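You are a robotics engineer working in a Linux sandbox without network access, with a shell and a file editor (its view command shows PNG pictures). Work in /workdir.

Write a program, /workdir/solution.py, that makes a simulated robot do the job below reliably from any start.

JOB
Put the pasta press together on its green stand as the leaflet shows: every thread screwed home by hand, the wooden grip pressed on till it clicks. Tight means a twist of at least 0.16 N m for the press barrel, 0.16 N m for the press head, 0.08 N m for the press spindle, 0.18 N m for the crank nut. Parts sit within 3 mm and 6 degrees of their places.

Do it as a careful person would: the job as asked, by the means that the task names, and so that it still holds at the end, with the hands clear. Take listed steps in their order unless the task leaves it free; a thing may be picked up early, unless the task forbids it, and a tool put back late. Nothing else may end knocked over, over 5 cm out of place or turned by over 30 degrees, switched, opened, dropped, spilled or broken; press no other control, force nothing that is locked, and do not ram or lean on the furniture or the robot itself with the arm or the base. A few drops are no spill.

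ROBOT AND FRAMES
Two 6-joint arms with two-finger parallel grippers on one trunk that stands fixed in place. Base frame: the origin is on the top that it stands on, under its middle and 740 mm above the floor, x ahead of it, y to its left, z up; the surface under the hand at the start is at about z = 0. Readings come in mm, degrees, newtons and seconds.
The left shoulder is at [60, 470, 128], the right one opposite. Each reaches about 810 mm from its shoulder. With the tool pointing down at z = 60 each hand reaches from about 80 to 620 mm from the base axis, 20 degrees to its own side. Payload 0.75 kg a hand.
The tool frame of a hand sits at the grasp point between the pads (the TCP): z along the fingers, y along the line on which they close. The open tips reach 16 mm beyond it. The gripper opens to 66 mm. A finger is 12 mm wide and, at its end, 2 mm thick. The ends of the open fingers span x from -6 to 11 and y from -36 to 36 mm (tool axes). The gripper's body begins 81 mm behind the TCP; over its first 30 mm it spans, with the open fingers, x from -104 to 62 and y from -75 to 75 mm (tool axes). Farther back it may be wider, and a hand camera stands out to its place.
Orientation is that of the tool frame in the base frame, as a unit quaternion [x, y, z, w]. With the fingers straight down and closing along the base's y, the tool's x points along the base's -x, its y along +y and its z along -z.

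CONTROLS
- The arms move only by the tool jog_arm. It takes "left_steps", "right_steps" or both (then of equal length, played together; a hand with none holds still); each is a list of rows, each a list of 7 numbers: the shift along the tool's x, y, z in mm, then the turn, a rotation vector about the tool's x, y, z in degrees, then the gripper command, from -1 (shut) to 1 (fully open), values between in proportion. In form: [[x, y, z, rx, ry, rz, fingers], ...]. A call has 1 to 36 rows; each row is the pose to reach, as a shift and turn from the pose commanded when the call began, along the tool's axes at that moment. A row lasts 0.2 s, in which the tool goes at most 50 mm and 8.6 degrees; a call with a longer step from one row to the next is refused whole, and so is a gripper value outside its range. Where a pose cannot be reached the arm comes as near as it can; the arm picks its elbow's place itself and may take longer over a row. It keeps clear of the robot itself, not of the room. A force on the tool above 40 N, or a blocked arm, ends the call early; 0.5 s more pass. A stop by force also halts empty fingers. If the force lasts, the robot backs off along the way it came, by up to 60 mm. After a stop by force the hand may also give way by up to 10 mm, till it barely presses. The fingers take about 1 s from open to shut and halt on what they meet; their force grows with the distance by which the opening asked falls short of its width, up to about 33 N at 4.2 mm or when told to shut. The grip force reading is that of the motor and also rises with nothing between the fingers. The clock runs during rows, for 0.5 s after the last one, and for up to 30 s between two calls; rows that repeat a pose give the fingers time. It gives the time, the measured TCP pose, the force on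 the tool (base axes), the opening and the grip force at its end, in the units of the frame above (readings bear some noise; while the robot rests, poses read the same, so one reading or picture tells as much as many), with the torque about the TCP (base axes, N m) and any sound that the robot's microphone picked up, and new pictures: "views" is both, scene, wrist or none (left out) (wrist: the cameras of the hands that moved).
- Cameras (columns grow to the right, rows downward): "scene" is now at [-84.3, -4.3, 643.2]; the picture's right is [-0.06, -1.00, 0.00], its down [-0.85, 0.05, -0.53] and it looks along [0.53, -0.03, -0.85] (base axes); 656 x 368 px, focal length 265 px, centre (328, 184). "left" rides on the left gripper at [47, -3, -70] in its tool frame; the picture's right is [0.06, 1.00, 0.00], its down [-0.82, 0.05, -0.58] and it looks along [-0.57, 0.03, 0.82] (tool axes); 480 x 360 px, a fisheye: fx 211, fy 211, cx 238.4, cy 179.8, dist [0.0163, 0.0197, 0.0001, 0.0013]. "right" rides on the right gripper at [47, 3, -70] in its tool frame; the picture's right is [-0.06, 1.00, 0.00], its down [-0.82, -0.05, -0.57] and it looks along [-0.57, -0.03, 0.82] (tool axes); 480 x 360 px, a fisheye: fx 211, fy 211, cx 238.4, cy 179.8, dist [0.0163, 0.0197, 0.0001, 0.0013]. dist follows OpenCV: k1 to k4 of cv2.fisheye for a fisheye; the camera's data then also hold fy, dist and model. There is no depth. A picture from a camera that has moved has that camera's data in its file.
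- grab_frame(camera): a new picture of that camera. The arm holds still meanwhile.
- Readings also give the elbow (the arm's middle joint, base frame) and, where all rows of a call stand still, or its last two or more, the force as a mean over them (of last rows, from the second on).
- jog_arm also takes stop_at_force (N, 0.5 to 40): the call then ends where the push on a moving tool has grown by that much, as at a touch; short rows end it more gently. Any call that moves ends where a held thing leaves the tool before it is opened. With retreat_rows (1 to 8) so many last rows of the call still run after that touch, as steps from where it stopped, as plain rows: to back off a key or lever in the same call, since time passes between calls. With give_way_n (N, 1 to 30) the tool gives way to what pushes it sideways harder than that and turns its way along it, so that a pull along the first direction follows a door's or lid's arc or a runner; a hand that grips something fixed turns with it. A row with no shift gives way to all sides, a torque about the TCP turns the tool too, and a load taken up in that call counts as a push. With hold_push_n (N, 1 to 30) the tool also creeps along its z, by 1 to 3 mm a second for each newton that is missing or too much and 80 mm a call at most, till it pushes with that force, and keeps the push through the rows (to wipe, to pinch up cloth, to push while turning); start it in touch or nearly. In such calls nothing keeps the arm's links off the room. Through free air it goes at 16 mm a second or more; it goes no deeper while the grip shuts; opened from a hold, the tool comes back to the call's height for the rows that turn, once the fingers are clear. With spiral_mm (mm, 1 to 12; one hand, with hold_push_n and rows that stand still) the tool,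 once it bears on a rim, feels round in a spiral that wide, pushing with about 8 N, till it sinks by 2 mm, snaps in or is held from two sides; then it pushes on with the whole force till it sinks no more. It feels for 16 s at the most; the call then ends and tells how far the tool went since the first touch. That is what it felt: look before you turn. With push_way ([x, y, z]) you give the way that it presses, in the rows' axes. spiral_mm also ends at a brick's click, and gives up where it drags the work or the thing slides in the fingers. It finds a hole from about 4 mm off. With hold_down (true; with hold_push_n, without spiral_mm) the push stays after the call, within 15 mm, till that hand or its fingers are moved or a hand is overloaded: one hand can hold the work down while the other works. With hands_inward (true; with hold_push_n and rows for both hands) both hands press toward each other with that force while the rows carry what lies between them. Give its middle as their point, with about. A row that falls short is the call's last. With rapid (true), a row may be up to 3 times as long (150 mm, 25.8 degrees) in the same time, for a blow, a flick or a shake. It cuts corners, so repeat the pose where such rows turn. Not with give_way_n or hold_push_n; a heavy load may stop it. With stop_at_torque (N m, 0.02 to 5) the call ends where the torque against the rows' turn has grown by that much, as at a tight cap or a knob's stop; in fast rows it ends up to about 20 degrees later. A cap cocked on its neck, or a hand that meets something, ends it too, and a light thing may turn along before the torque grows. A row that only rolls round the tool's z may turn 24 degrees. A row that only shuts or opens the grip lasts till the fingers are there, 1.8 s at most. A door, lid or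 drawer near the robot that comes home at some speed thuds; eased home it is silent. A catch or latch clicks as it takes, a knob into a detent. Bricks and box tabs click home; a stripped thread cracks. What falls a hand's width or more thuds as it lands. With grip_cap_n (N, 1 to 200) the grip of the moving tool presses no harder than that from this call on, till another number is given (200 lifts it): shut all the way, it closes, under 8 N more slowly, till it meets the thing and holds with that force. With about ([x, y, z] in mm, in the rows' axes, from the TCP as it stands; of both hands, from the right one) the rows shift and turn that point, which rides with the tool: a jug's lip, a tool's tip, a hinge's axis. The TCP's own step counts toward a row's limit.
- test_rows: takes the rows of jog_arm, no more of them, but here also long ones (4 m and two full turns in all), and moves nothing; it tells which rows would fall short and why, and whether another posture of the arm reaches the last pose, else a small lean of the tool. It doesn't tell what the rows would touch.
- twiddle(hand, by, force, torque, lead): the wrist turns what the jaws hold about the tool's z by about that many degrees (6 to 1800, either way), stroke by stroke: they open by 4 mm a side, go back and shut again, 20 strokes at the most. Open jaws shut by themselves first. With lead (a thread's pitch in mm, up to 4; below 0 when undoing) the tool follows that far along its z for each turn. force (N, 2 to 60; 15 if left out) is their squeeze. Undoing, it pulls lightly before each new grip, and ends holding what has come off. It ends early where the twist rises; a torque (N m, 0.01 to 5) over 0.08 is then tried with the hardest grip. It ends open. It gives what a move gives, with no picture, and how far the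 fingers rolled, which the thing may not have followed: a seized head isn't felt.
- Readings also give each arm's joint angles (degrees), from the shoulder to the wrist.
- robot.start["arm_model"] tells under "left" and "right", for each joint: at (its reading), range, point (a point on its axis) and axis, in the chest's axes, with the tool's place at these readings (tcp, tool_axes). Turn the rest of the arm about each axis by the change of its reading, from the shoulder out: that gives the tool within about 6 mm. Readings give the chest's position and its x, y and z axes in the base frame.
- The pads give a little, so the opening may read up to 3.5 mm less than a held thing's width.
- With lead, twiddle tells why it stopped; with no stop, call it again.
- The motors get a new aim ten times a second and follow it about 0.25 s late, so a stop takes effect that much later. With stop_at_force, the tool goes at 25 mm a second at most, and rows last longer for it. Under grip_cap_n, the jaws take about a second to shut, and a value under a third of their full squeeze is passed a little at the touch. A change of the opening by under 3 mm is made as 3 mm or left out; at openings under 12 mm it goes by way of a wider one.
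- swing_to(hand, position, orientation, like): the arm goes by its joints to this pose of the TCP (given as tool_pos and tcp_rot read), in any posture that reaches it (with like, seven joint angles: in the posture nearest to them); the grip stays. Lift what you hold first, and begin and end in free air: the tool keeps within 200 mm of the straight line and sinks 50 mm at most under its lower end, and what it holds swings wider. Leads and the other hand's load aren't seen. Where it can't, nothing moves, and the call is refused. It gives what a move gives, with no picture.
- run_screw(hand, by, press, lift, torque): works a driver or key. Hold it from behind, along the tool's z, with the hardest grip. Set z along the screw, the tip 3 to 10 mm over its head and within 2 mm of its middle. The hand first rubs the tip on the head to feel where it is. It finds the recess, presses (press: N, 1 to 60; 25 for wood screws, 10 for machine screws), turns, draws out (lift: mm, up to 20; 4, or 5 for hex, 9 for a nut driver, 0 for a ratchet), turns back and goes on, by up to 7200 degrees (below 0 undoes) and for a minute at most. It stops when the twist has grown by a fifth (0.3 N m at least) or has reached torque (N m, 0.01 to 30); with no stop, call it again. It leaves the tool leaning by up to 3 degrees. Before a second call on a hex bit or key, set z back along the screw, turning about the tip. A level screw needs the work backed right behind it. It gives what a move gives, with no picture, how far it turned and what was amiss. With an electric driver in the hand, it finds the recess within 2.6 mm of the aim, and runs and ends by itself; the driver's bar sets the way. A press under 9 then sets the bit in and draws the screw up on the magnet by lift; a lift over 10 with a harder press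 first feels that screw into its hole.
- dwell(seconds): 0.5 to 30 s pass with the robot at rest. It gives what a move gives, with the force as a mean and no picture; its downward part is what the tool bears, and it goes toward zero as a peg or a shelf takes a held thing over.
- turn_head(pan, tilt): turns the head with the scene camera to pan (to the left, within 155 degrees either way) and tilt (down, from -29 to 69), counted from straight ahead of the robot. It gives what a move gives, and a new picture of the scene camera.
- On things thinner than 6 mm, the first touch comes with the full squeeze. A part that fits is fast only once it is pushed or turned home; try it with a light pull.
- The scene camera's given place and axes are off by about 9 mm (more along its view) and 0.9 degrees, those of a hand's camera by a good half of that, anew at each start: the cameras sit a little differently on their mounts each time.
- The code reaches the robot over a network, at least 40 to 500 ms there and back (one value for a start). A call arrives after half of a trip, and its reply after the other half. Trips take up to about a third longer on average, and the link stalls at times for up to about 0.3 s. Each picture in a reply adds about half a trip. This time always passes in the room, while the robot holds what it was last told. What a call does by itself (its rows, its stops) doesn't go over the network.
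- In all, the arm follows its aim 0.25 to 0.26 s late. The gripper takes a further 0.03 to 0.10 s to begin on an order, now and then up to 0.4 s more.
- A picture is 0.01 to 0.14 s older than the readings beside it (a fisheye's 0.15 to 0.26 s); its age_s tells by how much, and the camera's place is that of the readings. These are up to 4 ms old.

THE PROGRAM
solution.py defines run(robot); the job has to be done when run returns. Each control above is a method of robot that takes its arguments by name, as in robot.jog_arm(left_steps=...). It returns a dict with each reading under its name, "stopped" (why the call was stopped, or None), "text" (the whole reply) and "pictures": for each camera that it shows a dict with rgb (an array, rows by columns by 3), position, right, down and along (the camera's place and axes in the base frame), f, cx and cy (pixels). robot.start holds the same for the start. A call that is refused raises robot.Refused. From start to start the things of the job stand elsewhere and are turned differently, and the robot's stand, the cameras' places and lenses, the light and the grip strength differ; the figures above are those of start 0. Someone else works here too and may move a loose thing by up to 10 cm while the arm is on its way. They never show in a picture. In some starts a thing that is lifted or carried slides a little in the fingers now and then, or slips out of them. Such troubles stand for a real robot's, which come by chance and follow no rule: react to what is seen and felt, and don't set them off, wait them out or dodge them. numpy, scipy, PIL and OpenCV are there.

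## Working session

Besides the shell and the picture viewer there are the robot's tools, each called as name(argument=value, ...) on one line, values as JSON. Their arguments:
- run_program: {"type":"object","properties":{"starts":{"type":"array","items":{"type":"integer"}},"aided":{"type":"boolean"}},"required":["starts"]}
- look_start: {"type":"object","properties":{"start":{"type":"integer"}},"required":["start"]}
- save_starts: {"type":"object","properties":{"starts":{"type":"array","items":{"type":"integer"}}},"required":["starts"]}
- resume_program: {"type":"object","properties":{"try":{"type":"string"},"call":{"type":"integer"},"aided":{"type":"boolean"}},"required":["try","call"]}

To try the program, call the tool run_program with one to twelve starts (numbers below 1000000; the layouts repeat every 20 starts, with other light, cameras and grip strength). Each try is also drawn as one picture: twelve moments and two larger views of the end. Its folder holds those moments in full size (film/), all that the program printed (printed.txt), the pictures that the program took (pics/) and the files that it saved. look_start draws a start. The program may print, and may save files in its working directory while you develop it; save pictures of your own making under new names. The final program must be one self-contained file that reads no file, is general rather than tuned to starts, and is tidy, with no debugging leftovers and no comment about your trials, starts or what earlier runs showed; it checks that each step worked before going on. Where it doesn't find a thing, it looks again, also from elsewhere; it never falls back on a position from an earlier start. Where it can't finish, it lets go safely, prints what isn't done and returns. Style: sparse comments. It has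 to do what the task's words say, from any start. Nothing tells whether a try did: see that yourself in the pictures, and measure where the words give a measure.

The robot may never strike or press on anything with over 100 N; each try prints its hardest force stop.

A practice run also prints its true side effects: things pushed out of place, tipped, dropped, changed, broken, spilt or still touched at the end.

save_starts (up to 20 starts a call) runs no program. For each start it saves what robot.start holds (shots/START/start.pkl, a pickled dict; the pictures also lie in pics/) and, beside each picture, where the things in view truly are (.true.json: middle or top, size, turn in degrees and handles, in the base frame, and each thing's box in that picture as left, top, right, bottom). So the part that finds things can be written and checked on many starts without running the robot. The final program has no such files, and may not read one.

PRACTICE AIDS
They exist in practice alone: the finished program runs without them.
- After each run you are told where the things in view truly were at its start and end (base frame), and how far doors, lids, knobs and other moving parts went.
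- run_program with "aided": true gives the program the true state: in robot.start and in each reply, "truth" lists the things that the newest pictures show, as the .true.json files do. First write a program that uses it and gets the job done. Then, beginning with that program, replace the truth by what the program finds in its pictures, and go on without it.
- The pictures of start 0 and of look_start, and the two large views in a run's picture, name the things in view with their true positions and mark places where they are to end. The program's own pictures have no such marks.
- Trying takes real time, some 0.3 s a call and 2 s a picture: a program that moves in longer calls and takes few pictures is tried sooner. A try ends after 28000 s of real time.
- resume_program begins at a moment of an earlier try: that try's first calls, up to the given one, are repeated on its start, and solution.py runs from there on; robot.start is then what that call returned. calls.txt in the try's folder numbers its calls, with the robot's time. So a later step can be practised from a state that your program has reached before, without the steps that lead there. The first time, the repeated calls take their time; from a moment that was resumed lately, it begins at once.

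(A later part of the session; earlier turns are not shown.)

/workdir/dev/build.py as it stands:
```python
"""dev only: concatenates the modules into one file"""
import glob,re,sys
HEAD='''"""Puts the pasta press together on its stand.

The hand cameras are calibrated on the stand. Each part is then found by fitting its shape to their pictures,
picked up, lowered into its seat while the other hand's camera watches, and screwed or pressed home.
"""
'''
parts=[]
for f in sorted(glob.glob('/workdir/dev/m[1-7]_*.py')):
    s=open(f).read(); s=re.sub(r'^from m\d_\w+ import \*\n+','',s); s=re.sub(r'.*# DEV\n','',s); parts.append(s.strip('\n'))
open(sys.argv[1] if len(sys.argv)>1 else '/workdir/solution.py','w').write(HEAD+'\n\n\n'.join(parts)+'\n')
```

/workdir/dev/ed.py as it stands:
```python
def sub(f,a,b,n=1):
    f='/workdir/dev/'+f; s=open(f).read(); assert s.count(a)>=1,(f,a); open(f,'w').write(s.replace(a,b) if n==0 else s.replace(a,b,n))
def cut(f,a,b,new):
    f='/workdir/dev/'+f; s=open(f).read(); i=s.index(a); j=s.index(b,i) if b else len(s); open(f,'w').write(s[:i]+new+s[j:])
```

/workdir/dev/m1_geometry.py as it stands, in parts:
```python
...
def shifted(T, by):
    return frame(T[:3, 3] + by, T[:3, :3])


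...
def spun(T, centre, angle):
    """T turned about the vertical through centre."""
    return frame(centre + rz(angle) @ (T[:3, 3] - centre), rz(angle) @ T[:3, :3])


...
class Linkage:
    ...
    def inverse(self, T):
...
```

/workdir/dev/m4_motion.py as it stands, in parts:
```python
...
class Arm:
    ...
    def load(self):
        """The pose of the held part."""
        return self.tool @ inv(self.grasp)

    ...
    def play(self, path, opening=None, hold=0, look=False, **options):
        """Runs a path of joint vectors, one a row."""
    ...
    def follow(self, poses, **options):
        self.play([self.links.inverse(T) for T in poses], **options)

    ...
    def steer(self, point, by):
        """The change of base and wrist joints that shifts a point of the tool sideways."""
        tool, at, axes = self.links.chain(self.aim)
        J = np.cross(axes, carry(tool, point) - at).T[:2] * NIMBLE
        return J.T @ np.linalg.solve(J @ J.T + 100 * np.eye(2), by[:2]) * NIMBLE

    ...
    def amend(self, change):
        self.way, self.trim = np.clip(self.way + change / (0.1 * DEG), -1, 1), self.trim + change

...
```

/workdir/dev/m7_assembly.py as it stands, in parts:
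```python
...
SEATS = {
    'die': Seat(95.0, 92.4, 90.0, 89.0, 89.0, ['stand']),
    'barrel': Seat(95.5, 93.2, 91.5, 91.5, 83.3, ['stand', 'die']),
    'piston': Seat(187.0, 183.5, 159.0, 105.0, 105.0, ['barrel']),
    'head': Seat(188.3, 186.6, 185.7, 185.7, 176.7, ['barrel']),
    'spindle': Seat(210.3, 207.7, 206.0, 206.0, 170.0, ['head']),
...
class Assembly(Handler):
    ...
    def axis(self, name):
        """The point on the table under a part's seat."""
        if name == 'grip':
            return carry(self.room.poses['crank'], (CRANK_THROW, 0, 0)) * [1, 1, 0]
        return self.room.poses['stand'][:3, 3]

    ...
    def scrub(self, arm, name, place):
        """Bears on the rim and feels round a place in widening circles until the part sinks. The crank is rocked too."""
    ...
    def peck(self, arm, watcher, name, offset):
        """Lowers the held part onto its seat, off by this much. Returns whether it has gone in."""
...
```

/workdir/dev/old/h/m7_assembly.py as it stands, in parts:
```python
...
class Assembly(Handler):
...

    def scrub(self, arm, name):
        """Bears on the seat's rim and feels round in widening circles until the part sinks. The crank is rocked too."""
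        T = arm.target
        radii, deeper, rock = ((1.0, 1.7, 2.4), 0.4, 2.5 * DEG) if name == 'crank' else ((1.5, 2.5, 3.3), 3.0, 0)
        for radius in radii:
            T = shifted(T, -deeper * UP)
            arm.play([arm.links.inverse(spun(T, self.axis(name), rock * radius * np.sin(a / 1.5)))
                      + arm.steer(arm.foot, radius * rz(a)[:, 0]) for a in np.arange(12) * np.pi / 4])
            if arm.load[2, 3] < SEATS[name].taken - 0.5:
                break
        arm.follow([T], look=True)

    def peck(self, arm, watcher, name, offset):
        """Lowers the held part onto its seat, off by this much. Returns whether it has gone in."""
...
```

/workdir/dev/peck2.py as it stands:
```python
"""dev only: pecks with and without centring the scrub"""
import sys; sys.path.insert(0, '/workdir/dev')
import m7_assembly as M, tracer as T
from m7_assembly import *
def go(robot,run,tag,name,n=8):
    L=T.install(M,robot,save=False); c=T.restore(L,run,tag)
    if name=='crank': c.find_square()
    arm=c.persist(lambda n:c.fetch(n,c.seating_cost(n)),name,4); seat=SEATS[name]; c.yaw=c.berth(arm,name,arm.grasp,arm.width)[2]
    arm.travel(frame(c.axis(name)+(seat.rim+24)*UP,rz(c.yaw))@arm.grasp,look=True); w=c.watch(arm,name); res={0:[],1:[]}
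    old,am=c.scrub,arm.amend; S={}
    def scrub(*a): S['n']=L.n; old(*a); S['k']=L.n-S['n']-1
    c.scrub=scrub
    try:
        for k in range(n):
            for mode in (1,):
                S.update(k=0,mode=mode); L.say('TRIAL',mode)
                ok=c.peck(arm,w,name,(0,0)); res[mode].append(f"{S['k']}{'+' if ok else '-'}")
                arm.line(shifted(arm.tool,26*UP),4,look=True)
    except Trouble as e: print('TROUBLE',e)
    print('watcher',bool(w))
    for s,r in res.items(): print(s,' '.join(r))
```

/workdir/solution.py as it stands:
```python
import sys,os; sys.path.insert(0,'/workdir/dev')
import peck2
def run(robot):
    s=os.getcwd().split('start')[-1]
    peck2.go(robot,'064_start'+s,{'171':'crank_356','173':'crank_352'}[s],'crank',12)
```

```bash
cd /workdir; sed -n 1,200p dev/m7_assembly.py; cat dev/ed.py; cat dev/full.py; cat dev/tracer.py
```

```text
from m6_handling import *


# ---------------------------------------------------------------- putting the press together

# In the leaflet's order. Heights of each part's foot: where it meets its seat, where it has surely gone in, where the
# hand lets go of it, where it then rests, and at home; and the parts that show where the seat is.
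Seat = namedtuple('Seat', 'rim taken low rests home marks')
SEATS = {
    'die': Seat(95.0, 92.4, 90.0, 89.0, 89.0, ['stand']),
    'barrel': Seat(95.5, 93.2, 91.5, 91.5, 83.3, ['stand', 'die']),
    'piston': Seat(187.0, 183.5, 159.0, 105.0, 105.0, ['barrel']),
    'head': Seat(188.3, 186.6, 185.7, 185.7, 176.7, ['barrel']),
    'spindle': Seat(210.3, 207.7, 206.0, 206.0, 170.0, ['head']),
    'crank': Seat(240.3, 237.1, 235.0, 234.0, 229.0, ['head', 'spindle']),
    'nut': Seat(254.3, 251.2, 248.5, 248.4, 241.0, ['head', 'spindle']),
    'grip': Seat(263.0, 259.8, 250.0, 242.3, 241.2, ['crank']),
}

# Turns from where a thread takes to where it is home, and the twist that counts as tight.
THREADS = {'barrel': (2.5, 0.16), 'head': (3.0, 0.16), 'spindle': (4.5, 0.08), 'nut': (6.0, 0.18)}

# Offsets tried when a part does not find its seat: along the fingers' heading, and across it.
PECKS = [(0, 0), (0, 0), (1.5, 0), (-1.5, 0), (0, 1.3), (0, -1.3), (3, 0), (-3, 0)]
TIP = np.array([8.8, 0.0, 15.9])


class Assembly(Handler):
    def __init__(self, robot):
        super().__init__(robot)
        self.yaw, self.square, self.slack = 0.0, 0.0, 0.0

    def axis(self, name):
        """The point on the table under a part's seat."""
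        if name == 'grip':
            return carry(self.room.poses['crank'], (CRANK_THROW, 0, 0)) * [1, 1, 0]
        return self.room.poses['stand'][:3, 3]

    def bearing(self, arm, name):
        to = self.axis(name) - arm.links.base
        return np.arctan2(to[1], to[0])

    def berth(self, arm, name, grasp, width):
        """The best way to hold a part over its seat in this grasp, as (cost, arm, the part's yaw), or None."""
        seat = SEATS[name]
        if name == 'crank':
            yaws = self.square + np.arange(4) * np.pi / 2
        else:
            yaws = self.bearing(arm, name) - heading(grasp) + np.arange(-45, 46, 15) * DEG
        options = [(0, arm, [frame(self.axis(name) + z * UP, rz(yaw)) @ grasp for z in (seat.low, seat.rim + 30)],
                    min(OPEN, width + 14), yaw) for yaw in yaws]
        return self.cheapest(options, [name, *self.built, 'stand'])

    def seating_cost(self, name):
        known = {}

        def cost(arm, grasp):
            kind = arm, grasp.lean, round(carry(grasp.pose, PAD)[2] / 5)
            if kind not in known:
                known[kind] = self.berth(arm, name, grasp.pose, grasp.width)
            return known[kind][0] if known[kind] else np.inf
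        return cost

    def sight_seat(self, view, name, others):
        """How far a view shows a part's seat from where it is believed to be."""
        poses, pull, weight = self.room.poses, np.zeros(3), np.eye(3) * 0.1
        for mark in SEATS[name].marks:
            fit = Fit(view, SHAPES[mark], poses[mark], spread((1.2, 1.2, 0.6), (0, 0, 0.7 * (mark == 'crank'))),
                      others + self.room.bodies([mark, name]))
            if fit.score > 0.6:
                point = carry(inv(poses[mark]), self.axis(name))
                trust = np.linalg.inv(fit.covariance[:3, :3] + 0.1 * np.eye(3))
                pull, weight = pull + trust @ (carry(fit.pose, point) - self.axis(name)), weight + trust
        return np.linalg.solve(weight, pull)

    def watch(self, arm, name):
        """Brings the other hand to where its camera sees a part's seat from the side. Returns it, or None."""
        swing = np.clip(wrap(heading(arm.tool) + np.pi / 2 - self.bearing(arm.other, name), np.pi) / DEG, -45, 45)
        return self.look_at(arm.other, self.axis(name) + SEATS[name].rim * UP, 160, 22, swing) and arm.other

    def measure(self, arm, watcher, name):
        """Measures the held part against its seat, whose place in the arm's last view it returns."""
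        held = self.in_hand(arm)
        own = self.sight_seat(arm.view, name, [(held.shape, held.pose)]) * [1, 1, 0]
        if watcher:
            watcher.look()
            hand = arm.bodies(load=False)
            bias = self.sight_seat(watcher.view, name, hand + [(held.shape, held.pose)]) - own
            guess = shifted(held.pose, bias)
            basis = spread(np.array([2.5, 0.4, 2.0]), np.array([0.4, 3.0, 0.4]), rz(heading(arm.tool)),
                           about=carry(arm.tool, PAD) - held.pose[:3, 3])
            fit = Fit(watcher.view, held.shape, guess, basis, hand + self.room.bodies([name]), reach=12)
            self.dev = fit, held  # DEV
            if fit.score > 0.6:
                pose = shifted(fit.pose, -bias)
                pose[2, 3] = (pose[2, 3] + held.pose[2, 3]) / 2
                arm.grasp = inv(pose) @ arm.tool
        return self.axis(name) + own

    def sunk(self, arm, name, place):
        """Whether the held part's foot has gone straight into its seat; off the middle it has to be deeper."""
        foot = arm.load[:3, 3] - place
        aside, straight = np.linalg.norm(foot[:2]), tilt_of(arm.load) < 15 * DEG
        return straight and aside < 3 and foot[2] + 0.7 * max(0, aside - 1.3) < SEATS[name].taken

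    def scrub(self, arm, name, place):
        """Bears on the rim and feels round a place in widening circles until the part sinks. The crank is rocked too."""
        T = arm.target
        radii, deeper, rock = ((1.0, 1.7, 2.4), 0.4, 2.5 * DEG) if name == 'crank' else ((1.5, 2.5, 3.3), 3.0, 0)
        for radius in radii:
            T = shifted(T, -deeper * UP)
            arm.amend(0.8 * arm.steer(arm.foot, np.clip(place - arm.load[:3, 3], -2.5, 2.5)))
            path = [arm.links.inverse(spun(T, place, rock * radius * np.sin(a / 1.5)))
                    + arm.steer(arm.foot, radius * rz(a)[:, 0]) for a in np.arange(12) * np.pi / 4]
            arm.play([*path, arm.links.inverse(T)])
            if arm.load[2, 3] < SEATS[name].taken - 0.5:
                break
        arm.play([], look=True)

    def peck(self, arm, watcher, name, offset):
        """Lowers the held part onto its seat, off by this much. Returns whether it has gone in."""
        def hand(z):
            return frame(place + z * UP, rz(self.yaw)) @ arm.grasp

        seat, place = SEATS[name], self.measure(arm, watcher, name)
        if strain(arm, [hand(seat.rim)]) == np.inf:
            raise Trouble(f'the {name} has turned in the fingers')
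        arm.line(hand(seat.rim + 14), 5)
        arm.settle(hand(seat.rim + 13), arm.foot, 2.0, 3.5)
        arm.look()
        offset = rz(heading(arm.tool)) @ [*offset, 0]
        place = self.measure(arm, watcher, name) + offset
        arm.settle(hand(arm.load[2, 3]), arm.foot, 1.5, 3.5)
        arm.lower(hand(seat.rim + 1.5), arm.foot)
        arm.line(shifted(arm.target, (max(seat.low - 2, seat.rim - 6) - arm.load[2, 3]) * UP), 1.5, look=True)
        place = self.measure(arm, watcher, name)
        if self.sunk(arm, name, place):
            return True
        self.scrub(arm, name, place + offset)
        return self.sunk(arm, name, self.measure(arm, watcher, name))

    def insert(self, arm, name):
        """Lowers the held part into its seat."""
        seat, berth = SEATS[name], self.berth(arm, name, arm.grasp, arm.width)
        if berth is None:
            raise Trouble(f'the {name} has turned in the fingers')
        self.yaw = berth[2]
        arm.travel(frame(self.axis(name) + (seat.rim + 24) * UP, rz(self.yaw)) @ arm.grasp, look=True)
        watcher = self.watch(arm, name)
        for offset in PECKS:
            if self.peck(arm, watcher, name, offset):
                if seat.low < seat.rim - 8:
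                    arm.line(shifted(arm.target, (seat.low - arm.load[2, 3]) * UP), 3)
                return
            arm.line(shifted(arm.tool, 26 * UP), 4, look=True)
        raise Trouble(f'the {name} does not go into its seat')

    def sight_part(self, view, name, heights):
        """The best fit of a part at its seat, from guesses at these heights. The crank droops and has some play."""
        others, fits = self.room.bodies([name]), []
        plays, loose = (list(product((0, 6, 12), (0, 5, -5))), (0.3, 3, 2)) if name == 'crank' else ([(0, 0)], 0.5)
        for z, (droop, turn) in product(heights, plays):
            guess = frame(self.axis(name) + z * UP, self.room.poses[name][:3, :3] @ rz(turn * DEG) @ ry(droop * DEG))
            fits.append(Fit(view, SHAPES[name], guess, spread((0.6, 0.6, 2), loose, guess[:3, :3]), others))
        return max(fits, key=lambda fit: fit.score)

    def inspect(self, name, heights, view=None):
        """Measures how high a part sits at its seat, from elsewhere if this view does not show it."""
        middle = self.axis(name) + (heights[0] + SHAPES[name].middle[2]) * UP
        for swing in (None, 30, -30):
            view = view if swing is None else self.view_of(middle, 170, 35, swing)
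            fit = view and self.sight_part(view, name, heights)
            if fit and fit.score > 0.65 and likeness(name, fit)[0] > (0.33 if name == 'spindle' else 0.52):
                self.room.poses[name] = frame(self.axis(name) + fit.pose[2, 3] * UP, rz(yaw_of(fit.pose)))
                return fit.pose[2, 3]
        self.room.forget(name)
        raise Trouble(f'the {name} is not on the press')

    def inspect_piston(self, view):
        """Looks for the piston's blue top down in the barrel."""
        mouth = self.axis('piston') + SEATS['piston'].rim * UP
        for swing in (None, 30, -30):
            view = view if swing is None else self.view_of(mouth + 2 * UP, 150, 70, swing)
            if view:
                inner, rim = (view.project(circle(*mouth[:2], radius, mouth[2], 4)[0]) for radius in (5, 21.5))
                red, _, blue = sample(view.rgb, inner).mean(0)
                if blue > 1.15 * red and share(view, 'blue', rim) < 0.15:
                    return
        self.room.poses['piston'][2, 3] = mouth[2]
        self.room.forget('piston')
        raise Trouble('the piston is not down in the barrel')

    def accept(self, name, view=None):
        """Checks that a part has come to rest in its seat."""
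        seat = SEATS[name]
        self.room.poses[name] = frame(self.axis(name) + seat.rests * UP, rz(self.yaw))
        if name == 'piston':
            self.inspect_piston(view)
        else:
            self.inspect(name, (seat.rests, seat.rim, seat.home), view)
def sub(f,a,b,n=1):
    f='/workdir/dev/'+f; s=open(f).read(); assert s.count(a)>=1,(f,a); open(f,'w').write(s.replace(a,b) if n==0 else s.replace(a,b,n))
def cut(f,a,b,new):
    f='/workdir/dev/'+f; s=open(f).read(); i=s.index(a); j=s.index(b,i) if b else len(s); open(f,'w').write(s[:i]+new+s[j:])
import sys; sys.path.insert(0, '/workdir/dev')
import m7_assembly as M, tracer as T

def run(robot):
    M.run(T.install(M, robot))
"""dev only: wraps the program's methods, writes trace.txt, saves states"""
import sys; sys.path.insert(0,'/workdir/dev')
import pickle, glob, time, traceback, re
import numpy as np
from logger import Log
from devtools import NAME
np.set_printoptions(precision=1, suppress=True, linewidth=200)
LONG={v:k for k,v in NAME.items()}
def install(M,robot,first=0,save=True):
    L=Log(robot,first); f=open('trace.txt','w'); A=M.Assembly; DEG=M.DEG
    def say(*a): print(L.n,f"{L.last.get('t',0):.0f}s",*a,file=f,flush=True)
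    L.say=say
    def tr(name):
        t=L.truth.get(LONG[name]); return f"true {t['centre']} y{t['yaw']:.0f} t{t['tilt']}" if t else ''
    def wrap(cls,meth,after=None,before=None):
        old=getattr(cls,meth)
        def new(self,*a,**k):
            if before: before(self,*a,**k)
            try: r=old(self,*a,**k)
            except M.Trouble as e:
                if not getattr(e,'said',0): say('TROUBLE in',meth,':',e); print(f'[{L.n} {meth}: {e}]',end=' '); e.said=1
                raise
            if after: after(self,r,*a,**k)
            return r
        setattr(cls,meth,new)
    def dump(c,tag):
        if not save: return
        V=c.views; c.views=[]; W=[a.view for a in c.arms]; c.robot=None
        for a in c.arms: a.robot=None; a.view=None
        pickle.dump((c,L.truth,L.n),open(f'state_{tag}.pkl','wb')); c.views=V; c.robot=L
        for a,w in zip(c.arms,W): a.robot=L; a.view=w
    def tag(t): L.tag=t
    def rel(c,name,T): return T[:3,3]-c.axis(name)
    lean=lambda T: round(np.degrees(np.arccos(np.clip(-T[2,2],-1,1))))
    tilt=lambda T: round(np.degrees(np.arccos(np.clip(T[2,2],-1,1))),1)
    wrap(A,'survey',lambda c,r:(say('survey',{k:(v[:2,3]).round().tolist() for k,v in c.room.poses.items()},'missing',[n for n in M.LOOSE if n not in c.room.poses]),dump(c,'survey')))
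    wrap(A,'mount',lambda c,r,n:say('DONE',n,tr(n)),lambda c,n:(dump(c,f'{n}_{L.n}'),say('MOUNT',n),tag(n)))
    wrap(A,'search',lambda c,r,n:(say('found',n,c.room.poses[n][:3,3],tr(n)),print(f'[{L.n} found {n} t{tilt(c.room.poses[n]):.0f}]',end=' ')))
    wrap(A,'pick',lambda c,r,a,n,g:say('picked',n,a.hand,'lean',g.lean,'steep',lean(c.room.last_pose@g.pose),'open',g.opening,'gap',a.gap,'force',L.last[a.hand+'_grip_force'],'pad',M.carry(a.grasp,M.PAD),'lean now',lean(a.grasp)),lambda c,a,n,g:(setattr(c.room,'last_pose',c.room.poses[n]),say('pick',n,a.hand,c.room.poses[n][:3,3],'tilt',tilt(c.room.poses[n]),'q',a.links.inverse(c.room.poses[n]@g.pose)/DEG)))
    wrap(A,'examine',lambda c,r,n,p:say('  examine',n,p,r and (M.carry(c.room.poses[n],M.SHAPES[n].middle),tilt(c.room.poses[n])),tr(n)))
    wrap(A,'nudge',lambda c,r,n:(say('nudged',n,c.room.last_seen[n]),print(f'[{L.n} nudged {n}]',end=' ')))
    wrap(A,'refit'); wrap(A,'free_place'); wrap(A,'strokes',lambda c,r,n:say('strokes',n,r[0].hand,np.array(r[1:])/DEG))
    wrap(A,'put_down',lambda c,r,a,o=None:say('put down',M.carry(a.tool,M.PAD)))
    wrap(A,'confirm',lambda c,r,n,p,V,s=1:len(V)==1 and say('  confirm',n,r[0] and round(r[0],2),r[1] is not None and M.between(p,r[1])[:3]))
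    def inhand(c,r,a):
        say('  in hand',a.held,f'{r.score:.2f} n{r.count} s{r.surprise:.1f}','pad',M.carry(a.grasp,M.PAD),'lean',lean(a.grasp),'foot',rel(c,a.held,r.pose) if a.held!='grip' or 'crank' in c.built else '','tilt',tilt(r.pose),'F',a.force,tr(a.held))
    wrap(A,'in_hand',inhand)
    wrap(A,'sight_seat',lambda c,r,v,n,o:say('  seat',r))
    def measured(c,r,a,w,n):
        if w:
            f,h=c.dev; say('  side',f'{f.score:.2f} n{f.count} s{f.surprise:.1f}','foot',a.load[:3,3]-r,'tilt',tilt(a.load),'pad',M.carry(a.grasp,M.PAD),'lean',lean(a.grasp))
            import devtools,cv2
            u=lambda v,X:v.project(X).clip([70,80],[410,280])
            ims=[devtools.draw(x.view,[x],3,(*(u(x.view,X)-[70,80]),*(u(x.view,X)+[70,80])),f'{L.n} {n}',flip=True) for x in (h,f) for X in [M.carry(x.pose,x.shape.middle*[0,0,.7])]]
            cv2.imwrite(f'm_{L.n:03d}.png',np.hstack([np.array(i)[:478,:418] for i in ims])[...,::-1])
    wrap(A,'measure',measured)
    wrap(M.Arm,'lower',lambda a,r,T,p:say('  lowered',L.n-a.n0,M.carry(T,p)-M.carry(a.tool,p)),lambda a,*x:setattr(a,'n0',L.n))
    wrap(A,'sunk',lambda c,r,a,n,p:(say(' sunk',r,'head',round(M.heading(a.tool)/DEG),'aim z',(a.target@M.inv(a.grasp))[2,3].round(1)),r or save and print(f'[{n} hung]',end=' ')))
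    wrap(A,'insert',lambda c,r,a,n:say('inserted',n,rel(c,n,a.load),'q',a.joints/DEG))
    wrap(A,'sight_part',lambda c,r,v,n,h:say('  sight',n,f'{r.score:.2f} n{r.count}',rel(c,n,r.pose),'tilt',tilt(r.pose),tr(n)))
    wrap(A,'sight_crank',lambda c,r:say('crank slack',round(c.slack/DEG,1),round(M.yaw_of(c.room.poses['crank'])/DEG,1),tr('crank'))); wrap(A,'inspect'); wrap(A,'inspect_piston'); wrap(A,'screw',None,lambda c,n:dump(c,f'{n}_screw_{L.n}'))
    wrap(A,'find_square',lambda c,r:say('square',round(c.square/DEG,1),tr('spindle')))
    wrap(A,'press',lambda c,r,*a:say('pressed'),lambda c,n,*a:dump(c,f'{n}_press_{L.n}')); wrap(A,'press_crank'); wrap(A,'press_grip')
    wrap(M.Arm,'travel')
    def settled(a,r,T,p,across=1.0,height=2.0):
        m=M.carry(T,p)-M.carry(a.tool,p); n=L.n-a.n0
        if n>3 or np.linalg.norm(m[:2])>across or abs(m[2])>height: say('  settle',n,m,across,height)
    wrap(M.Arm,'settle',settled,lambda a,*x,**k:setattr(a,'n0',L.n))
    def played(a,r,path,opening=None,hold=0,look=False,**o):
        s=[l for l in a.text.split('\n') if not l.startswith(('t:','left_','right_','chest','head pan','left joints','right joints')) and l.strip() and not l.startswith(('stops so far','hardest press'))]
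        if 'stop_at_torque' in o: say('  stroke',round(M.heading(a.tool)/DEG),'pad',M.carry(a.tool,M.PAD),'Tz',L.last[a.hand+'_wrist_torque'][2],'F',a.force,'gap',a.gap,' '.join(s)[:60])
        elif s: say('  text',' '.join(s)[:200])
        if hold==2: say('  push tip',M.carry(a.tool,M.TIP),'F',a.force)
    wrap(M.Arm,'play',played)
    return L
def restore(L,run,tag):
    c,truth,n=pickle.load(open(sorted(glob.glob(f'/workdir/runs/{run}/state_{tag}*.pkl'))[0],'rb'))
    L.truth={**truth,**L.truth}; L.n=n; c.robot=L
    for a in c.arms:
        a.robot=L
        if not hasattr(a,'width'): a.width=a.gap
        if not hasattr(a,'failed'): a.failed=[]
        if not hasattr(a,'parked'): a.parked=c.busy is not a
    c.arms[0].other,c.arms[1].other=c.arms[::-1]
    if not hasattr(c.room,'last_seen'): c.room.last_seen={}
    s=c.room.poses['stand'][:3,3]; c.room.low=s+(-1000,-695,0); c.room.high=s+(380,695,2000)
    if not hasattr(c,'misled'): c.misled=[]
    if not hasattr(c,'awkward'): c.awkward=[]
    if not hasattr(c,'yaw'): c.yaw=0.
    if not hasattr(c,'slack'): c.slack=0.
    c.room.fixtures=type(c.room)().fixtures
    if not hasattr(c.room,'heard'): c.room.heard=''
    return c
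```

```bash
cd /workdir/dev; sed -n 105,140p old/h/m7_assembly.py; cat > /tmp/e.py <<'EOF'
from ed import *
cut('m7_assembly.py','    def scrub(self','    def peck(self','''    def scrub(self, arm, name):
        """Bears on the seat's rim and feels round in widening circles until the part sinks. The crank is rocked too."""
        T = arm.target
        radii, deeper, rock = ((1.0, 1.7, 2.4), 0.4, 2.5 * DEG) if name == 'crank' else ((1.5, 2.5, 3.3), 3.0, 0)
        for radius in radii:
            T = shifted(T, -deeper * UP)
            arm.play([arm.links.inverse(spun(T, self.axis(name), rock * radius * np.sin(a / 1.5)))
                      + arm.steer(arm.foot, radius * rz(a)[:, 0]) for a in np.arange(12) * np.pi / 4])
            if arm.load[2, 3] < SEATS[name].taken - 0.5:
                break
        arm.follow([T], look=True)

''')
sub('m7_assembly.py','''        self.scrub(arm, name, place + offset)
''','''        arm.amend(0.8 * arm.steer(arm.foot, np.clip(place + offset - arm.load[:3, 3], -3, 3)))
        self.scrub(arm, name)
''')
EOF
PYTHONPATH=. python3 /tmp/e.py; diff old/h/m7_assembly.py m7_assembly.py; cd ..; python3 dev/build.py; wc solution.py; awk 'length>120' solution.py
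```

```text
        return aside < 3 and foot[2] + 0.7 * max(0, aside - 1.3) < SEATS[name].taken

    def scrub(self, arm, name):
        """Bears on the seat's rim and feels round in widening circles until the part sinks. The crank is rocked too."""
        T = arm.target
        radii, deeper, rock = ((1.0, 1.7, 2.4), 0.4, 2.5 * DEG) if name == 'crank' else ((1.5, 2.5, 3.3), 3.0, 0)
        for radius in radii:
            T = shifted(T, -deeper * UP)
            arm.play([arm.links.inverse(spun(T, self.axis(name), rock * radius * np.sin(a / 1.5)))
                      + arm.steer(arm.foot, radius * rz(a)[:, 0]) for a in np.arange(12) * np.pi / 4])
            if arm.load[2, 3] < SEATS[name].taken - 0.5:
                break
        arm.follow([T], look=True)

    def peck(self, arm, watcher, name, offset):
        """Lowers the held part onto its seat, off by this much. Returns whether it has gone in."""
        def hand(z):
            return frame(place + z * UP, rz(self.yaw)) @ arm.grasp

        seat, place = SEATS[name], self.measure(arm, watcher, name)
        if strain(arm, [hand(seat.rim)]) == np.inf:
            raise Trouble(f'the {name} has turned in the fingers')
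        arm.line(hand(seat.rim + 14), 5)
        arm.settle(hand(seat.rim + 13), arm.foot, 2.0, 3.5)
        arm.look()
        place = self.measure(arm, watcher, name) + rz(heading(arm.tool)) @ [*offset, 0]
        arm.settle(hand(arm.load[2, 3]), arm.foot, 1.5, 3.5)
        arm.lower(hand(seat.rim + 1.5), arm.foot)
        arm.line(shifted(arm.target, (max(seat.low - 2, seat.rim - 6) - arm.load[2, 3]) * UP), 1.5, look=True)
        if self.sunk(arm, watcher, name):
            return True
        self.scrub(arm, name)
        return self.sunk(arm, watcher, name)

    def insert(self, arm, name):
        """Lowers the held part into its seat."""
100,102c100,101
<     def sunk(self, arm, watcher, name):
<         """Whether the held part's foot has gone into its seat; off the middle it has to be deeper."""
<         place = self.measure(arm, watcher, name)
---
>     def sunk(self, arm, name, place):
>         """Whether the held part's foot has gone straight into its seat; off the middle it has to be deeper."""
104,105c103,104
<         aside = np.linalg.norm(foot[:2])
<         return aside < 3 and foot[2] + 0.7 * max(0, aside - 1.3) < SEATS[name].taken
---
>         aside, straight = np.linalg.norm(foot[:2]), tilt_of(arm.load) < 15 * DEG
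>         return straight and aside < 3 and foot[2] + 0.7 * max(0, aside - 1.3) < SEATS[name].taken
130c129,130
<         place = self.measure(arm, watcher, name) + rz(heading(arm.tool)) @ [*offset, 0]
---
>         offset = rz(heading(arm.tool)) @ [*offset, 0]
>         place = self.measure(arm, watcher, name) + offset
134c134,135
<         if self.sunk(arm, watcher, name):
---
>         place = self.measure(arm, watcher, name)
>         if self.sunk(arm, name, place):
135a137
>         arm.amend(0.8 * arm.steer(arm.foot, np.clip(place + offset - arm.load[:3, 3], -3, 3)))
137c139
<         return self.sunk(arm, watcher, name)
---
>         return self.sunk(arm, name, self.measure(arm, watcher, name))
  2070  13003 103503 solution.py
```

```bash
cd /workdir; sed -n 1,420p solution.py
```

```text
"""Puts the pasta press together on its stand.

The hand cameras are calibrated on the stand. Each part is then found by fitting its shape to their pictures,
picked up, lowered into its seat while the other hand's camera watches, and screwed or pressed home.
"""
from collections import namedtuple
from contextlib import suppress
from functools import lru_cache
from itertools import product
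from operator import itemgetter

import cv2
import numpy as np
from scipy.optimize import least_squares
from scipy.spatial import ConvexHull
from scipy.spatial.transform import Rotation

DEG = np.pi / 180
UP = np.array([0.0, 0.0, 1.0])
by_score = itemgetter(0)


# ---------------------------------------------------------------- poses and kinematics

def unit(v):
    return v / np.maximum(np.linalg.norm(v, axis=-1, keepdims=True), 1e-9)


def wrap(angle, period=2 * np.pi):
    return (angle + period / 2) % period - period / 2


def rx(a):
    c, s = np.cos(a), np.sin(a)
    return np.array([[1, 0, 0], [0, c, -s], [0, s, c]])


def ry(a):
    c, s = np.cos(a), np.sin(a)
    return np.array([[c, 0, s], [0, 1, 0], [-s, 0, c]])


def rz(a):
    c, s = np.cos(a), np.sin(a)
    return np.array([[c, -s, 0], [s, c, 0], [0, 0, 1]])


def rotation(vector):
    return cv2.Rodrigues(np.array(vector, float))[0]


def frame(p=(0, 0, 0), R=np.eye(3)):
    T = np.eye(4)
    T[:3, :3], T[:3, 3] = R, p
    return T


def inv(T):
    return frame(-T[:3, :3].T @ T[:3, 3], T[:3, :3].T)


def carry(T, X):
    return np.asarray(X, float) @ T[:3, :3].T + T[:3, 3]


def shifted(T, by):
    return frame(T[:3, 3] + by, T[:3, :3])


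def backed(T, by):
    return shifted(T, -by * T[:3, 2])


def nudged(T, twist):
    """T shifted and turned about its own origin, in the outer frame's axes."""
    return frame(T[:3, 3] + twist[:3], rotation(twist[3:]) @ T[:3, :3])


def between(A, B):
    """The twist that nudges A into B."""
    return np.r_[B[:3, 3] - A[:3, 3], Rotation.from_matrix(B[:3, :3] @ A[:3, :3].T).as_rotvec()]


def spun(T, centre, angle):
    """T turned about the vertical through centre."""
    return frame(centre + rz(angle) @ (T[:3, 3] - centre), rz(angle) @ T[:3, :3])


def yaw_of(T):
    return np.arctan2(T[1, 0] - T[0, 1], T[0, 0] + T[1, 1])


def tilt_of(T):
    return np.arccos(np.clip(T[2, 2], -1, 1))


def pointing(azimuth, lean):
    """Fingers down, their tips leaning toward the azimuth."""
    return rz(azimuth) @ ry(np.pi - lean)


SIDE = {'left': 1.0, 'right': -1.0}
UPPER_ARM, FOREARM, HAND, BEND = 305.94, 300.0, 199.75, 11.31 * DEG
JOINT_LOW = np.array([-170, -95, 28, -165, 18, -168]) * DEG
JOINT_HIGH = np.array([170, 65, 160, 165, 121, 168]) * DEG


def shoulder(hand):
    return np.array([60.0, 470.0 * SIDE[hand], 128.0])


class Linkage:
    """An arm's kinematics, in its usual elbow-up posture."""

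    def __init__(self, hand, shift=0.0):
        self.mirror, self.base = -SIDE[hand], shoulder(hand) + shift

    def chain(self, q):
        """The tool's pose, a point on each joint's axis, and the axes."""
        m, base = self.mirror, self.base
        turret = rz(m * q[0])
        elbow = base + turret @ ry(q[1] + BEND)[:, 2] * UPPER_ARM
        fore = turret @ ry(q[1] + q[2]) @ rz(m * q[3])
        wrist = elbow + fore[:, 2] * FOREARM
        R = fore @ ry(q[4]) @ rz(m * q[5])
        axes = np.array([m * UP, turret[:, 1], turret[:, 1], m * fore[:, 2], fore[:, 1], m * R[:, 2]])
        return frame(wrist + R[:, 2] * HAND, R), np.array([base, base, elbow, elbow, wrist, wrist]), axes

    def forward(self, q):
        return self.chain(q)[0]

    def heel(self, q):
        """The upper arm's corner behind the elbow."""
        return self.base + rz(self.mirror * q[0]) @ ry(q[1])[:, 2] * UPPER_ARM * np.cos(BEND)

    def inverse(self, T):
        m, d = self.mirror, T[:3, 3] - T[:3, 2] * HAND - self.base
        c = np.clip((d @ d - UPPER_ARM ** 2 - FOREARM ** 2) / (2 * UPPER_ARM * FOREARM), -1, 1)
        bend, azimuth = np.arccos(c), np.arctan2(d[1], d[0])
        rise = np.arctan2(np.hypot(d[0], d[1]), d[2]) - np.arctan2(FOREARM * np.sin(bend), UPPER_ARM + FOREARM * c)
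        M = (rz(azimuth) @ ry(rise + bend)).T @ T[:3, :3]
        return np.array([m * azimuth, rise - BEND, bend + BEND, m * np.arctan2(M[1, 2], M[0, 2]),
                         np.arccos(np.clip(M[2, 2], -1, 1)), m * np.arctan2(M[2, 1], -M[2, 0])])


def leeway(q):
    """How far the joints are from the ends of their useful range."""
    return np.minimum(q - JOINT_LOW, JOINT_HIGH - q).min()


# ---------------------------------------------------------------- shapes, for seeing and for keeping clear

def stretch(a, b, out, step):
    n = max(1, int(np.linalg.norm(b - a) / step))
    return a + (b - a) * ((np.arange(n) + 0.5) / n)[:, None], np.tile(unit(b - a), (n, 1)), np.tile(out, (n, 1))


def circle(x, y, r, z, step):
    a = np.linspace(0, 2 * np.pi, max(10, int(2 * np.pi * r / step)), endpoint=False)
    out = np.stack([np.cos(a), np.sin(a), 0 * a], 1)
    return out * r + [x, y, z], np.stack([-out[:, 1], out[:, 0], 0 * a], 1), out


class Hull:
    def __init__(self, corners):
        corners = np.array(corners, float)
        hull = ConvexHull(corners)
        N = hull.equations[:, :3]
        self.planes, self.faces = np.unique(hull.equations.round(6), axis=0), corners[hull.simplices]
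        self.edges = [(*corners[np.delete(hull.simplices[i], k)], N[i], N[j])
                      for i, near in enumerate(hull.neighbors) for k, j in enumerate(near)
                      if j > i and N[i] @ N[j] < 0.999]

    def enter(self, eye, rays):
        rate, gap = rays @ self.planes[:, :3].T, -(self.planes[:, :3] @ eye + self.planes[:, 3])
        t = gap / np.where(np.abs(rate) < 1e-9, 1e-9, rate)
        first, last = np.where(rate < 0, t, 0).max(1), np.where(rate >= 0, t, np.inf).min(1)
        return np.where((first <= last) & (last > 0), first, np.inf)

    def outline(self, eye, step):
        for a, b, m, n in self.edges:
            if (m @ (eye - a) > 0) != (n @ (eye - a) > 0):
                yield stretch(a, b, m + n, step)

    def distance(self, X):
        return (X @ self.planes[:, :3].T + self.planes[:, 3]).max(1)

    def points(self, step):
        found = []
        for face in self.faces:
            a, b, c = np.roll(face, -1 - np.argmax(np.linalg.norm(face - np.roll(face, 1, 0), axis=1)), 0)
            n, m = (int(np.linalg.norm(v - a) / step) + 1 for v in (b, c))
            found += [a + (b - a) * i / n + (c - a) * j / m
                      for i in range(n + 1) for j in range(m + 1) if i * m + j * n <= n * m]
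        return np.array(found)


class Cone:
    def __init__(self, r0, z0, r1, z1, x=0):
        self.r0, self.z0, self.r1, self.z1, self.x = r0, z0, r1, z1, x
        self.slope = (r1 - r0) / (z1 - z0)

    def radius(self, z):
        return self.r0 + self.slope * (z - self.z0)

    def enter(self, eye, rays):
        dz = np.where(np.abs(rays[:, 2]) < 1e-9, 1e-9, rays[:, 2])
        first, last = np.sort([(self.z0 - eye[2]) / dz, (self.z1 - eye[2]) / dz], axis=0)
        first = np.maximum(first, 0)
        x, y, r = eye[0] - self.x, eye[1], self.radius(eye[2])
        A = rays[:, 0] ** 2 + rays[:, 1] ** 2 - (self.slope * dz) ** 2 + 1e-12
        B = x * rays[:, 0] + y * rays[:, 1] - r * self.slope * dz
        C = x * x + y * y - r * r
        root = B * B - A * C
        side = np.where(root >= 0, (-B - np.sqrt(np.abs(root))) / A, np.inf)
        t = np.where(A * first ** 2 + 2 * B * first + C <= 0, first, side)
        return np.where((t >= first) & (t <= last), t, np.inf)

    def outline(self, eye, step):
        for r, z, cap in ((self.r0, self.z0, -1), (self.r1, self.z1, 1)):
            X, along, out = circle(self.x, 0, r, z, step)
            side = unit(out - self.slope * UP)
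            keep = (((eye - X) * side).sum(1) > 0) != (cap * (eye[2] - z) > 0)
            yield X[keep], along[keep], side[keep] + cap * UP
        x, y = eye[0] - self.x, eye[1]
        ratio = self.radius(eye[2]) / max(np.hypot(x, y), 1e-9)
        if abs(ratio) < 1:
            for a in np.arctan2(y, x) + np.arccos(ratio) * np.array([-1, 1]):
                out = np.array([np.cos(a), np.sin(a), 0])
                yield stretch(out * self.r0 + [self.x, 0, self.z0], out * self.r1 + [self.x, 0, self.z1],
                              out - self.slope * UP, step)

    def distance(self, X):
        side = np.hypot(X[:, 0] - self.x, X[:, 1]) - self.radius(np.clip(X[:, 2], self.z0, self.z1))
        end = np.maximum(self.z0 - X[:, 2], X[:, 2] - self.z1)
        return np.where((side > 0) & (end > 0), np.hypot(side, end), np.maximum(side, end))

    def points(self, step):
        heights = np.linspace(self.z0, self.z1, int((self.z1 - self.z0) / step) + 2)
        return np.vstack([circle(self.x, 0, self.radius(z), z, step)[0] for z in heights])


def turned(*profile):
    return [Cone(*a, *b) for a, b in zip(profile, profile[1:]) if b[1] > a[1]]


def box(x0, x1, y0, y1, z0, z1):
    return Hull([(x, y, z) for x in (x0, x1) for y in (y0, y1) for z in (z0, z1)])


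class Shape:
    """Convex pieces, with rings and lines drawn on them. Blind pieces hide things but show no edges.
    The hands stay off a shape by its margin."""

    def __init__(self, pieces, rings=(), lines=(), blind=(), step=18, middle=None, margin=0):
        self.pieces, self.rings, self.lines, self.margin = list(pieces), rings, lines, margin
        self.solids = self.pieces + list(blind)
        self.cloud = np.unique(np.vstack([piece.points(step) for piece in self.solids]).round(1), axis=0)
        self.middle = np.array(middle, float) if middle else (self.cloud.min(0) + self.cloud.max(0)) / 2
        self.size = np.linalg.norm(self.cloud - self.middle, axis=1).max() + 1 + margin

    def enter(self, eye, rays):
        return np.min([piece.enter(eye, rays) for piece in self.solids], axis=0)

    def distance(self, X):
        return np.min([piece.distance(X) for piece in self.solids], axis=0)

    def outline(self, eye, step):
        """Visible edge points, their directions, their outward normals, and which lie on the silhouette."""
        rims = [s for piece in self.pieces for s in piece.outline(eye, step)]
        marks = [circle(*ring, step) for ring in self.rings]
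        marks += [stretch(np.array(a, float), np.array(b, float), np.ones(3), step) for a, b in self.lines]
        X, along, out = (np.concatenate(a) for a in zip(*rims, *marks))
        drawn = np.arange(len(X)) >= sum(len(s[0]) for s in rims)
        normal = unit(np.cross(X - eye, along))
        normal *= np.where((normal * out).sum(1) < 0, -1, 1)[:, None]
        far = np.linalg.norm(X - eye, axis=1)
        behind = self.enter(eye, unit(X + np.where(drawn[:, None], 0, 0.4) * normal - eye))
        keep = behind > far + np.where(drawn, -1, 8)
        return X[keep], along[keep], normal[keep], np.isinf(behind[keep])


def fingertips(gap):
    """The fingers' edges near their tips, as the hand's own camera sees them."""
    trace = np.array([(13.8, 13.4, -10), (8.8, 1.2, 15.9), (8.8, 0, 15.9), (-1.25, 0, 15.9), (-10.3, 2.5, -10)])
    sides = [(trace + [0, gap / 2, 0]) * [1, side, 1] for side in (-1, 1)]
    return Shape([], lines=[(t[i], t[i + 1]) for t in sides for i in (0, 2, 3)], blind=[box(-1, 1, -1, 1, -1, 1)])


@lru_cache(None)
def fingers(gap):
    tip, middle = (16.3, (-1.7, 9.2), (-0.3, 1.7)), (-10, (-11, 14.3), (2, 13.9))
    root, rail = (-45, (-28, 22), (4, 28)), (-76, (-34, 24), (4, 30))
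    return Shape([Hull([(x, side * (gap / 2 + y), z) for z, xs, ys in sections for x in xs for y in ys])
                  for side in (-1, 1) for sections in ((tip, middle), (middle, root), (root, rail))], step=14)


GRIPPER = Shape([box(-34, 34, -77, 77, -105, -75), box(-37, 28, -36, 36, -215, -105),
                 box(-117, -34, -32, 32, -130, -95), box(34, 64, -12, 12, -92, -66)], step=24)


def corners(half, z):
    return [(half, half, z), (-half, half, z), (-half, -half, z), (half, -half, z)]


def loop(points):
    return list(zip(points, points[1:] + points[:1]))


CRANK_THROW, RING_TOP = 76.3, 94.0
SQUARE = Shape([], blind=[box(-5.25, 5.25, -5.25, 5.25, 59, 70), Cone(3.9, 70, 3.9, 84.3)],
               lines=[*loop(corners(5.25, 59)), *loop(corners(5.25, 70)), *zip(corners(5.25, 59), corners(5.25, 70))])
SHAPES = {
    'die': Shape(turned((19.9, 0), (20.65, 0.7), (20.65, 15.3), (19.9, 16))),
    'barrel': Shape(turned((29.7, 0), (29.7, 12.5), (22.6, 29.2), (22.6, 55.7), (23.2, 55.7), (23.2, 85),
                           (23.3, 85), (23.3, 104.7))),
    'piston': Shape(turned((17.7, 0), (18.7, 1), (18.7, 61), (17.7, 62))),
    'head': Shape(turned((28, 0), (28.7, 0.7), (28.7, 18.7), (25.5, 21.1), (13.1, 21.1), (13.1, 33.8)),
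                  rings=[(0, 0, 7.9, 33.8)]),
    'spindle': Shape(turned((5.6, 0), (6.6, 1.5), (6.6, 40.4), (12.5, 40.4), (12.5, 57.8), (11.6, 58.7))
                     + turned((3.8, 70.3), (3.8, 83.8), (3.2, 84.6)), blind=turned((7.2, 58.7), (7.2, 70.3))),
    'crank': Shape([Cone(14.9, 0, 14.9, 12), Cone(3.8, 9, 3.8, 34, x=CRANK_THROW),
                    Hull([(x, y * side, z) for x, y in ((0, 8.9), (85.5, 8.9), (88, 6.4))
                          for side in (-1, 1) for z in (0, 9)])],
                   lines=loop(corners(6.1, 12)), middle=(34, 0, 6)),
    'nut': Shape(turned((11.7, 0), (12.7, 1), (12.7, 13), (11.7, 14)), rings=[(0, 0, 3.6, 14)]),
    'grip': Shape(turned((8.3, 0), (9.6, 15), (12.2, 34.4), (11.8, 45.5), (8.2, 52))),
    'holder': Shape(turned((30.6, 0), (31.6, 1), (31.6, 31), (30.6, 32)), rings=[(0, 0, 7.4, 32)]),
    'stand': Shape([box(-59.05, 59.05, -86.9, 86.9, 0, 10.2), Cone(25.4, 82.4, 25.4, RING_TOP),
                    Cone(40, 68.2, 40, 82.4), box(-18.6, 18.6, 53.5, 68.8, 10.2, 81),
                    box(-18.6, 18.6, -68.8, -53.5, 10.2, 81)],
                   rings=[(x, y, 7, 12.4) for x in (-46.15, 46.15) for y in (-74.15, 74.15)],
                   blind=[box(-15, 15, -60, 60, 68.2, 82.4)]),
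    'leaflet': Shape([Hull([(x + dx, y, z) for x, z in ((0, 0), (135, 265)) for dx in (0, 3) for y in (-210, 210)])]),
    'mast': Shape([Cone(45, 0, 45, 42), Hull([(x + dx, y, z) for x, z in ((0, 0), (-70, 640))
                                              for dx in (-20, 20) for y in (-20, 20)])], margin=11),
    'column': Shape(turned((31, 0), (31, 200), (16, 200), (16, 260))),
    'forearm': Shape(turned((38, 0), (38, FOREARM)), step=60),
    'foot': Shape(turned((100, 0), (100, 15), (60, 15), (60, 60), (75, 90), (75, 210)), margin=10),
}
SHAPES['bridge'] = Shape(SHAPES['stand'].solids[1:])


@lru_cache(None)
def at_rest(name, pitch, roll=0):
    """A thing's pose when it is turned by these degrees and touches the table, its middle over the origin."""
    shape, R = SHAPES[name], ry(pitch * DEG) @ rx(roll * DEG)
    lowest = min((piece.points(4) @ R[2]).min() for piece in shape.solids)
    return frame((*-(R @ shape.middle)[:2], -lowest), R)


# ---------------------------------------------------------------- pictures

def sample(image, uv):
    flat = np.asarray(uv, np.float32).reshape(len(uv), -1, 2)
    found = cv2.remap(image, flat[..., 0], flat[..., 1], cv2.INTER_LINEAR, borderMode=cv2.BORDER_REPLICATE)
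    return found.reshape(*uv.shape[:-1], -1)


class View:
    """A picture of a hand's camera, placed by the arm's calibration."""

    def __init__(self, arm, picture):
        self.arm, self.rgb, self.q, self.gap = arm, picture['rgb'], arm.read_joints, arm.gap
        self.focal = np.array([picture['f'], picture['fy']])
        self.centre = np.array([picture['cx'], picture['cy']])
        self.bend = np.array([*picture['dist'][::-1], 1.0])
        self.fingers = fingers(round(self.gap))
        r, g, b = np.moveaxis(self.rgb.astype(np.float32) / 130, 2, 0)
        self.features = np.dstack([(r + g + b) / 3, 1.6 * (r - g), 0.8 * (r + g) - 1.6 * b])
        self.place()
        self.load = [(SHAPES[arm.held], self.tool @ inv(arm.grasp))] if arm.held else []
        self.masks = colours(self)

    def place(self):
        self.tool = self.arm.links.forward(self.q + self.arm.errors[:6])
        self.pose = self.tool @ nudged(self.arm.mount, self.arm.errors[6:12])
        self.eye = self.pose[:3, 3]

    def project(self, X):
        v = (np.asarray(X, float) - self.eye) @ self.pose[:3, :3]
        r = np.maximum(np.hypot(v[..., 0], v[..., 1]), 1e-9)
        angle = np.arctan2(r, v[..., 2])
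        return v[..., :2] * (angle * np.polyval(self.bend, angle ** 2) / r)[..., None] * self.focal + self.centre

    def rays(self, uv):
        m = (np.asarray(uv, float) - self.centre) / self.focal
        angle = r = np.maximum(np.hypot(m[..., 0], m[..., 1]), 1e-9)
        for _ in range(8):
            angle = r / np.polyval(self.bend, angle ** 2)
        return np.concatenate([m * (np.sin(angle) / r)[..., None], np.cos(angle)[..., None]], -1) @ self.pose[:3, :3].T

    def point_at(self, uv, z):
        rays = self.rays(uv)
        return self.eye + rays * (z - self.eye[2]) / np.minimum(rays[..., 2:], -1e-3)

    def inside(self, uv):
        corner = np.array(self.rgb.shape[1::-1])
        return ((uv > 3) & (uv < corner - 4)).all(-1) & (np.linalg.norm(uv - self.centre, axis=-1) < 222)

    def depth(self, rays, bodies):
        """How far each ray runs before it meets one of the (shape, pose) bodies."""
        depth = np.full(len(rays), np.inf)
        for shape, T in bodies:
            to = carry(T, shape.middle) - self.eye
            near = rays @ to > np.sqrt(to @ to - shape.size ** 2) if to @ to > shape.size ** 2 else depth > 0
            if near.any():
                depth[near] = np.minimum(depth[near], shape.enter(carry(inv(T), self.eye), rays[near] @ T[:3, :3]))
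        return depth

    def free(self, bodies, above=-1e6):
        """A mask of the pixels that show neither the fingers, nor their load, nor these bodies.
        The robot's own bodies count only above the given height."""
        height, width = self.rgb.shape[:2]
        grid = np.dstack(np.meshgrid(np.arange(1.5, width, 4), np.arange(1.5, height, 4)))
        uv = grid.reshape(-1, 2)
        rays, level = self.rays(uv), np.linalg.norm(self.point_at(uv, above) - self.eye, axis=1)
        free = self.inside(uv)
        for shape, T in [*bodies, *self.load, (self.fingers, self.tool)]:
            free &= self.depth(rays, [(shape, T)]) >= (level if shape.margin else np.inf)
```

```bash
cd /workdir; cp solution.py dev/old/solution_065.py; python3 -c "import ast;ast.parse(open('solution.py').read())"; grep -n "DEV\|debug\|print(" solution.py; ls runs | tail -3
```

```text
2067:        print('The pasta press is put together.')
2069:        print(f"Stopped: {trouble}. Not done: {', '.join(todo) or 'the last check that the spindle is tight'}.")
066_start171
067_start173
068_start171
```

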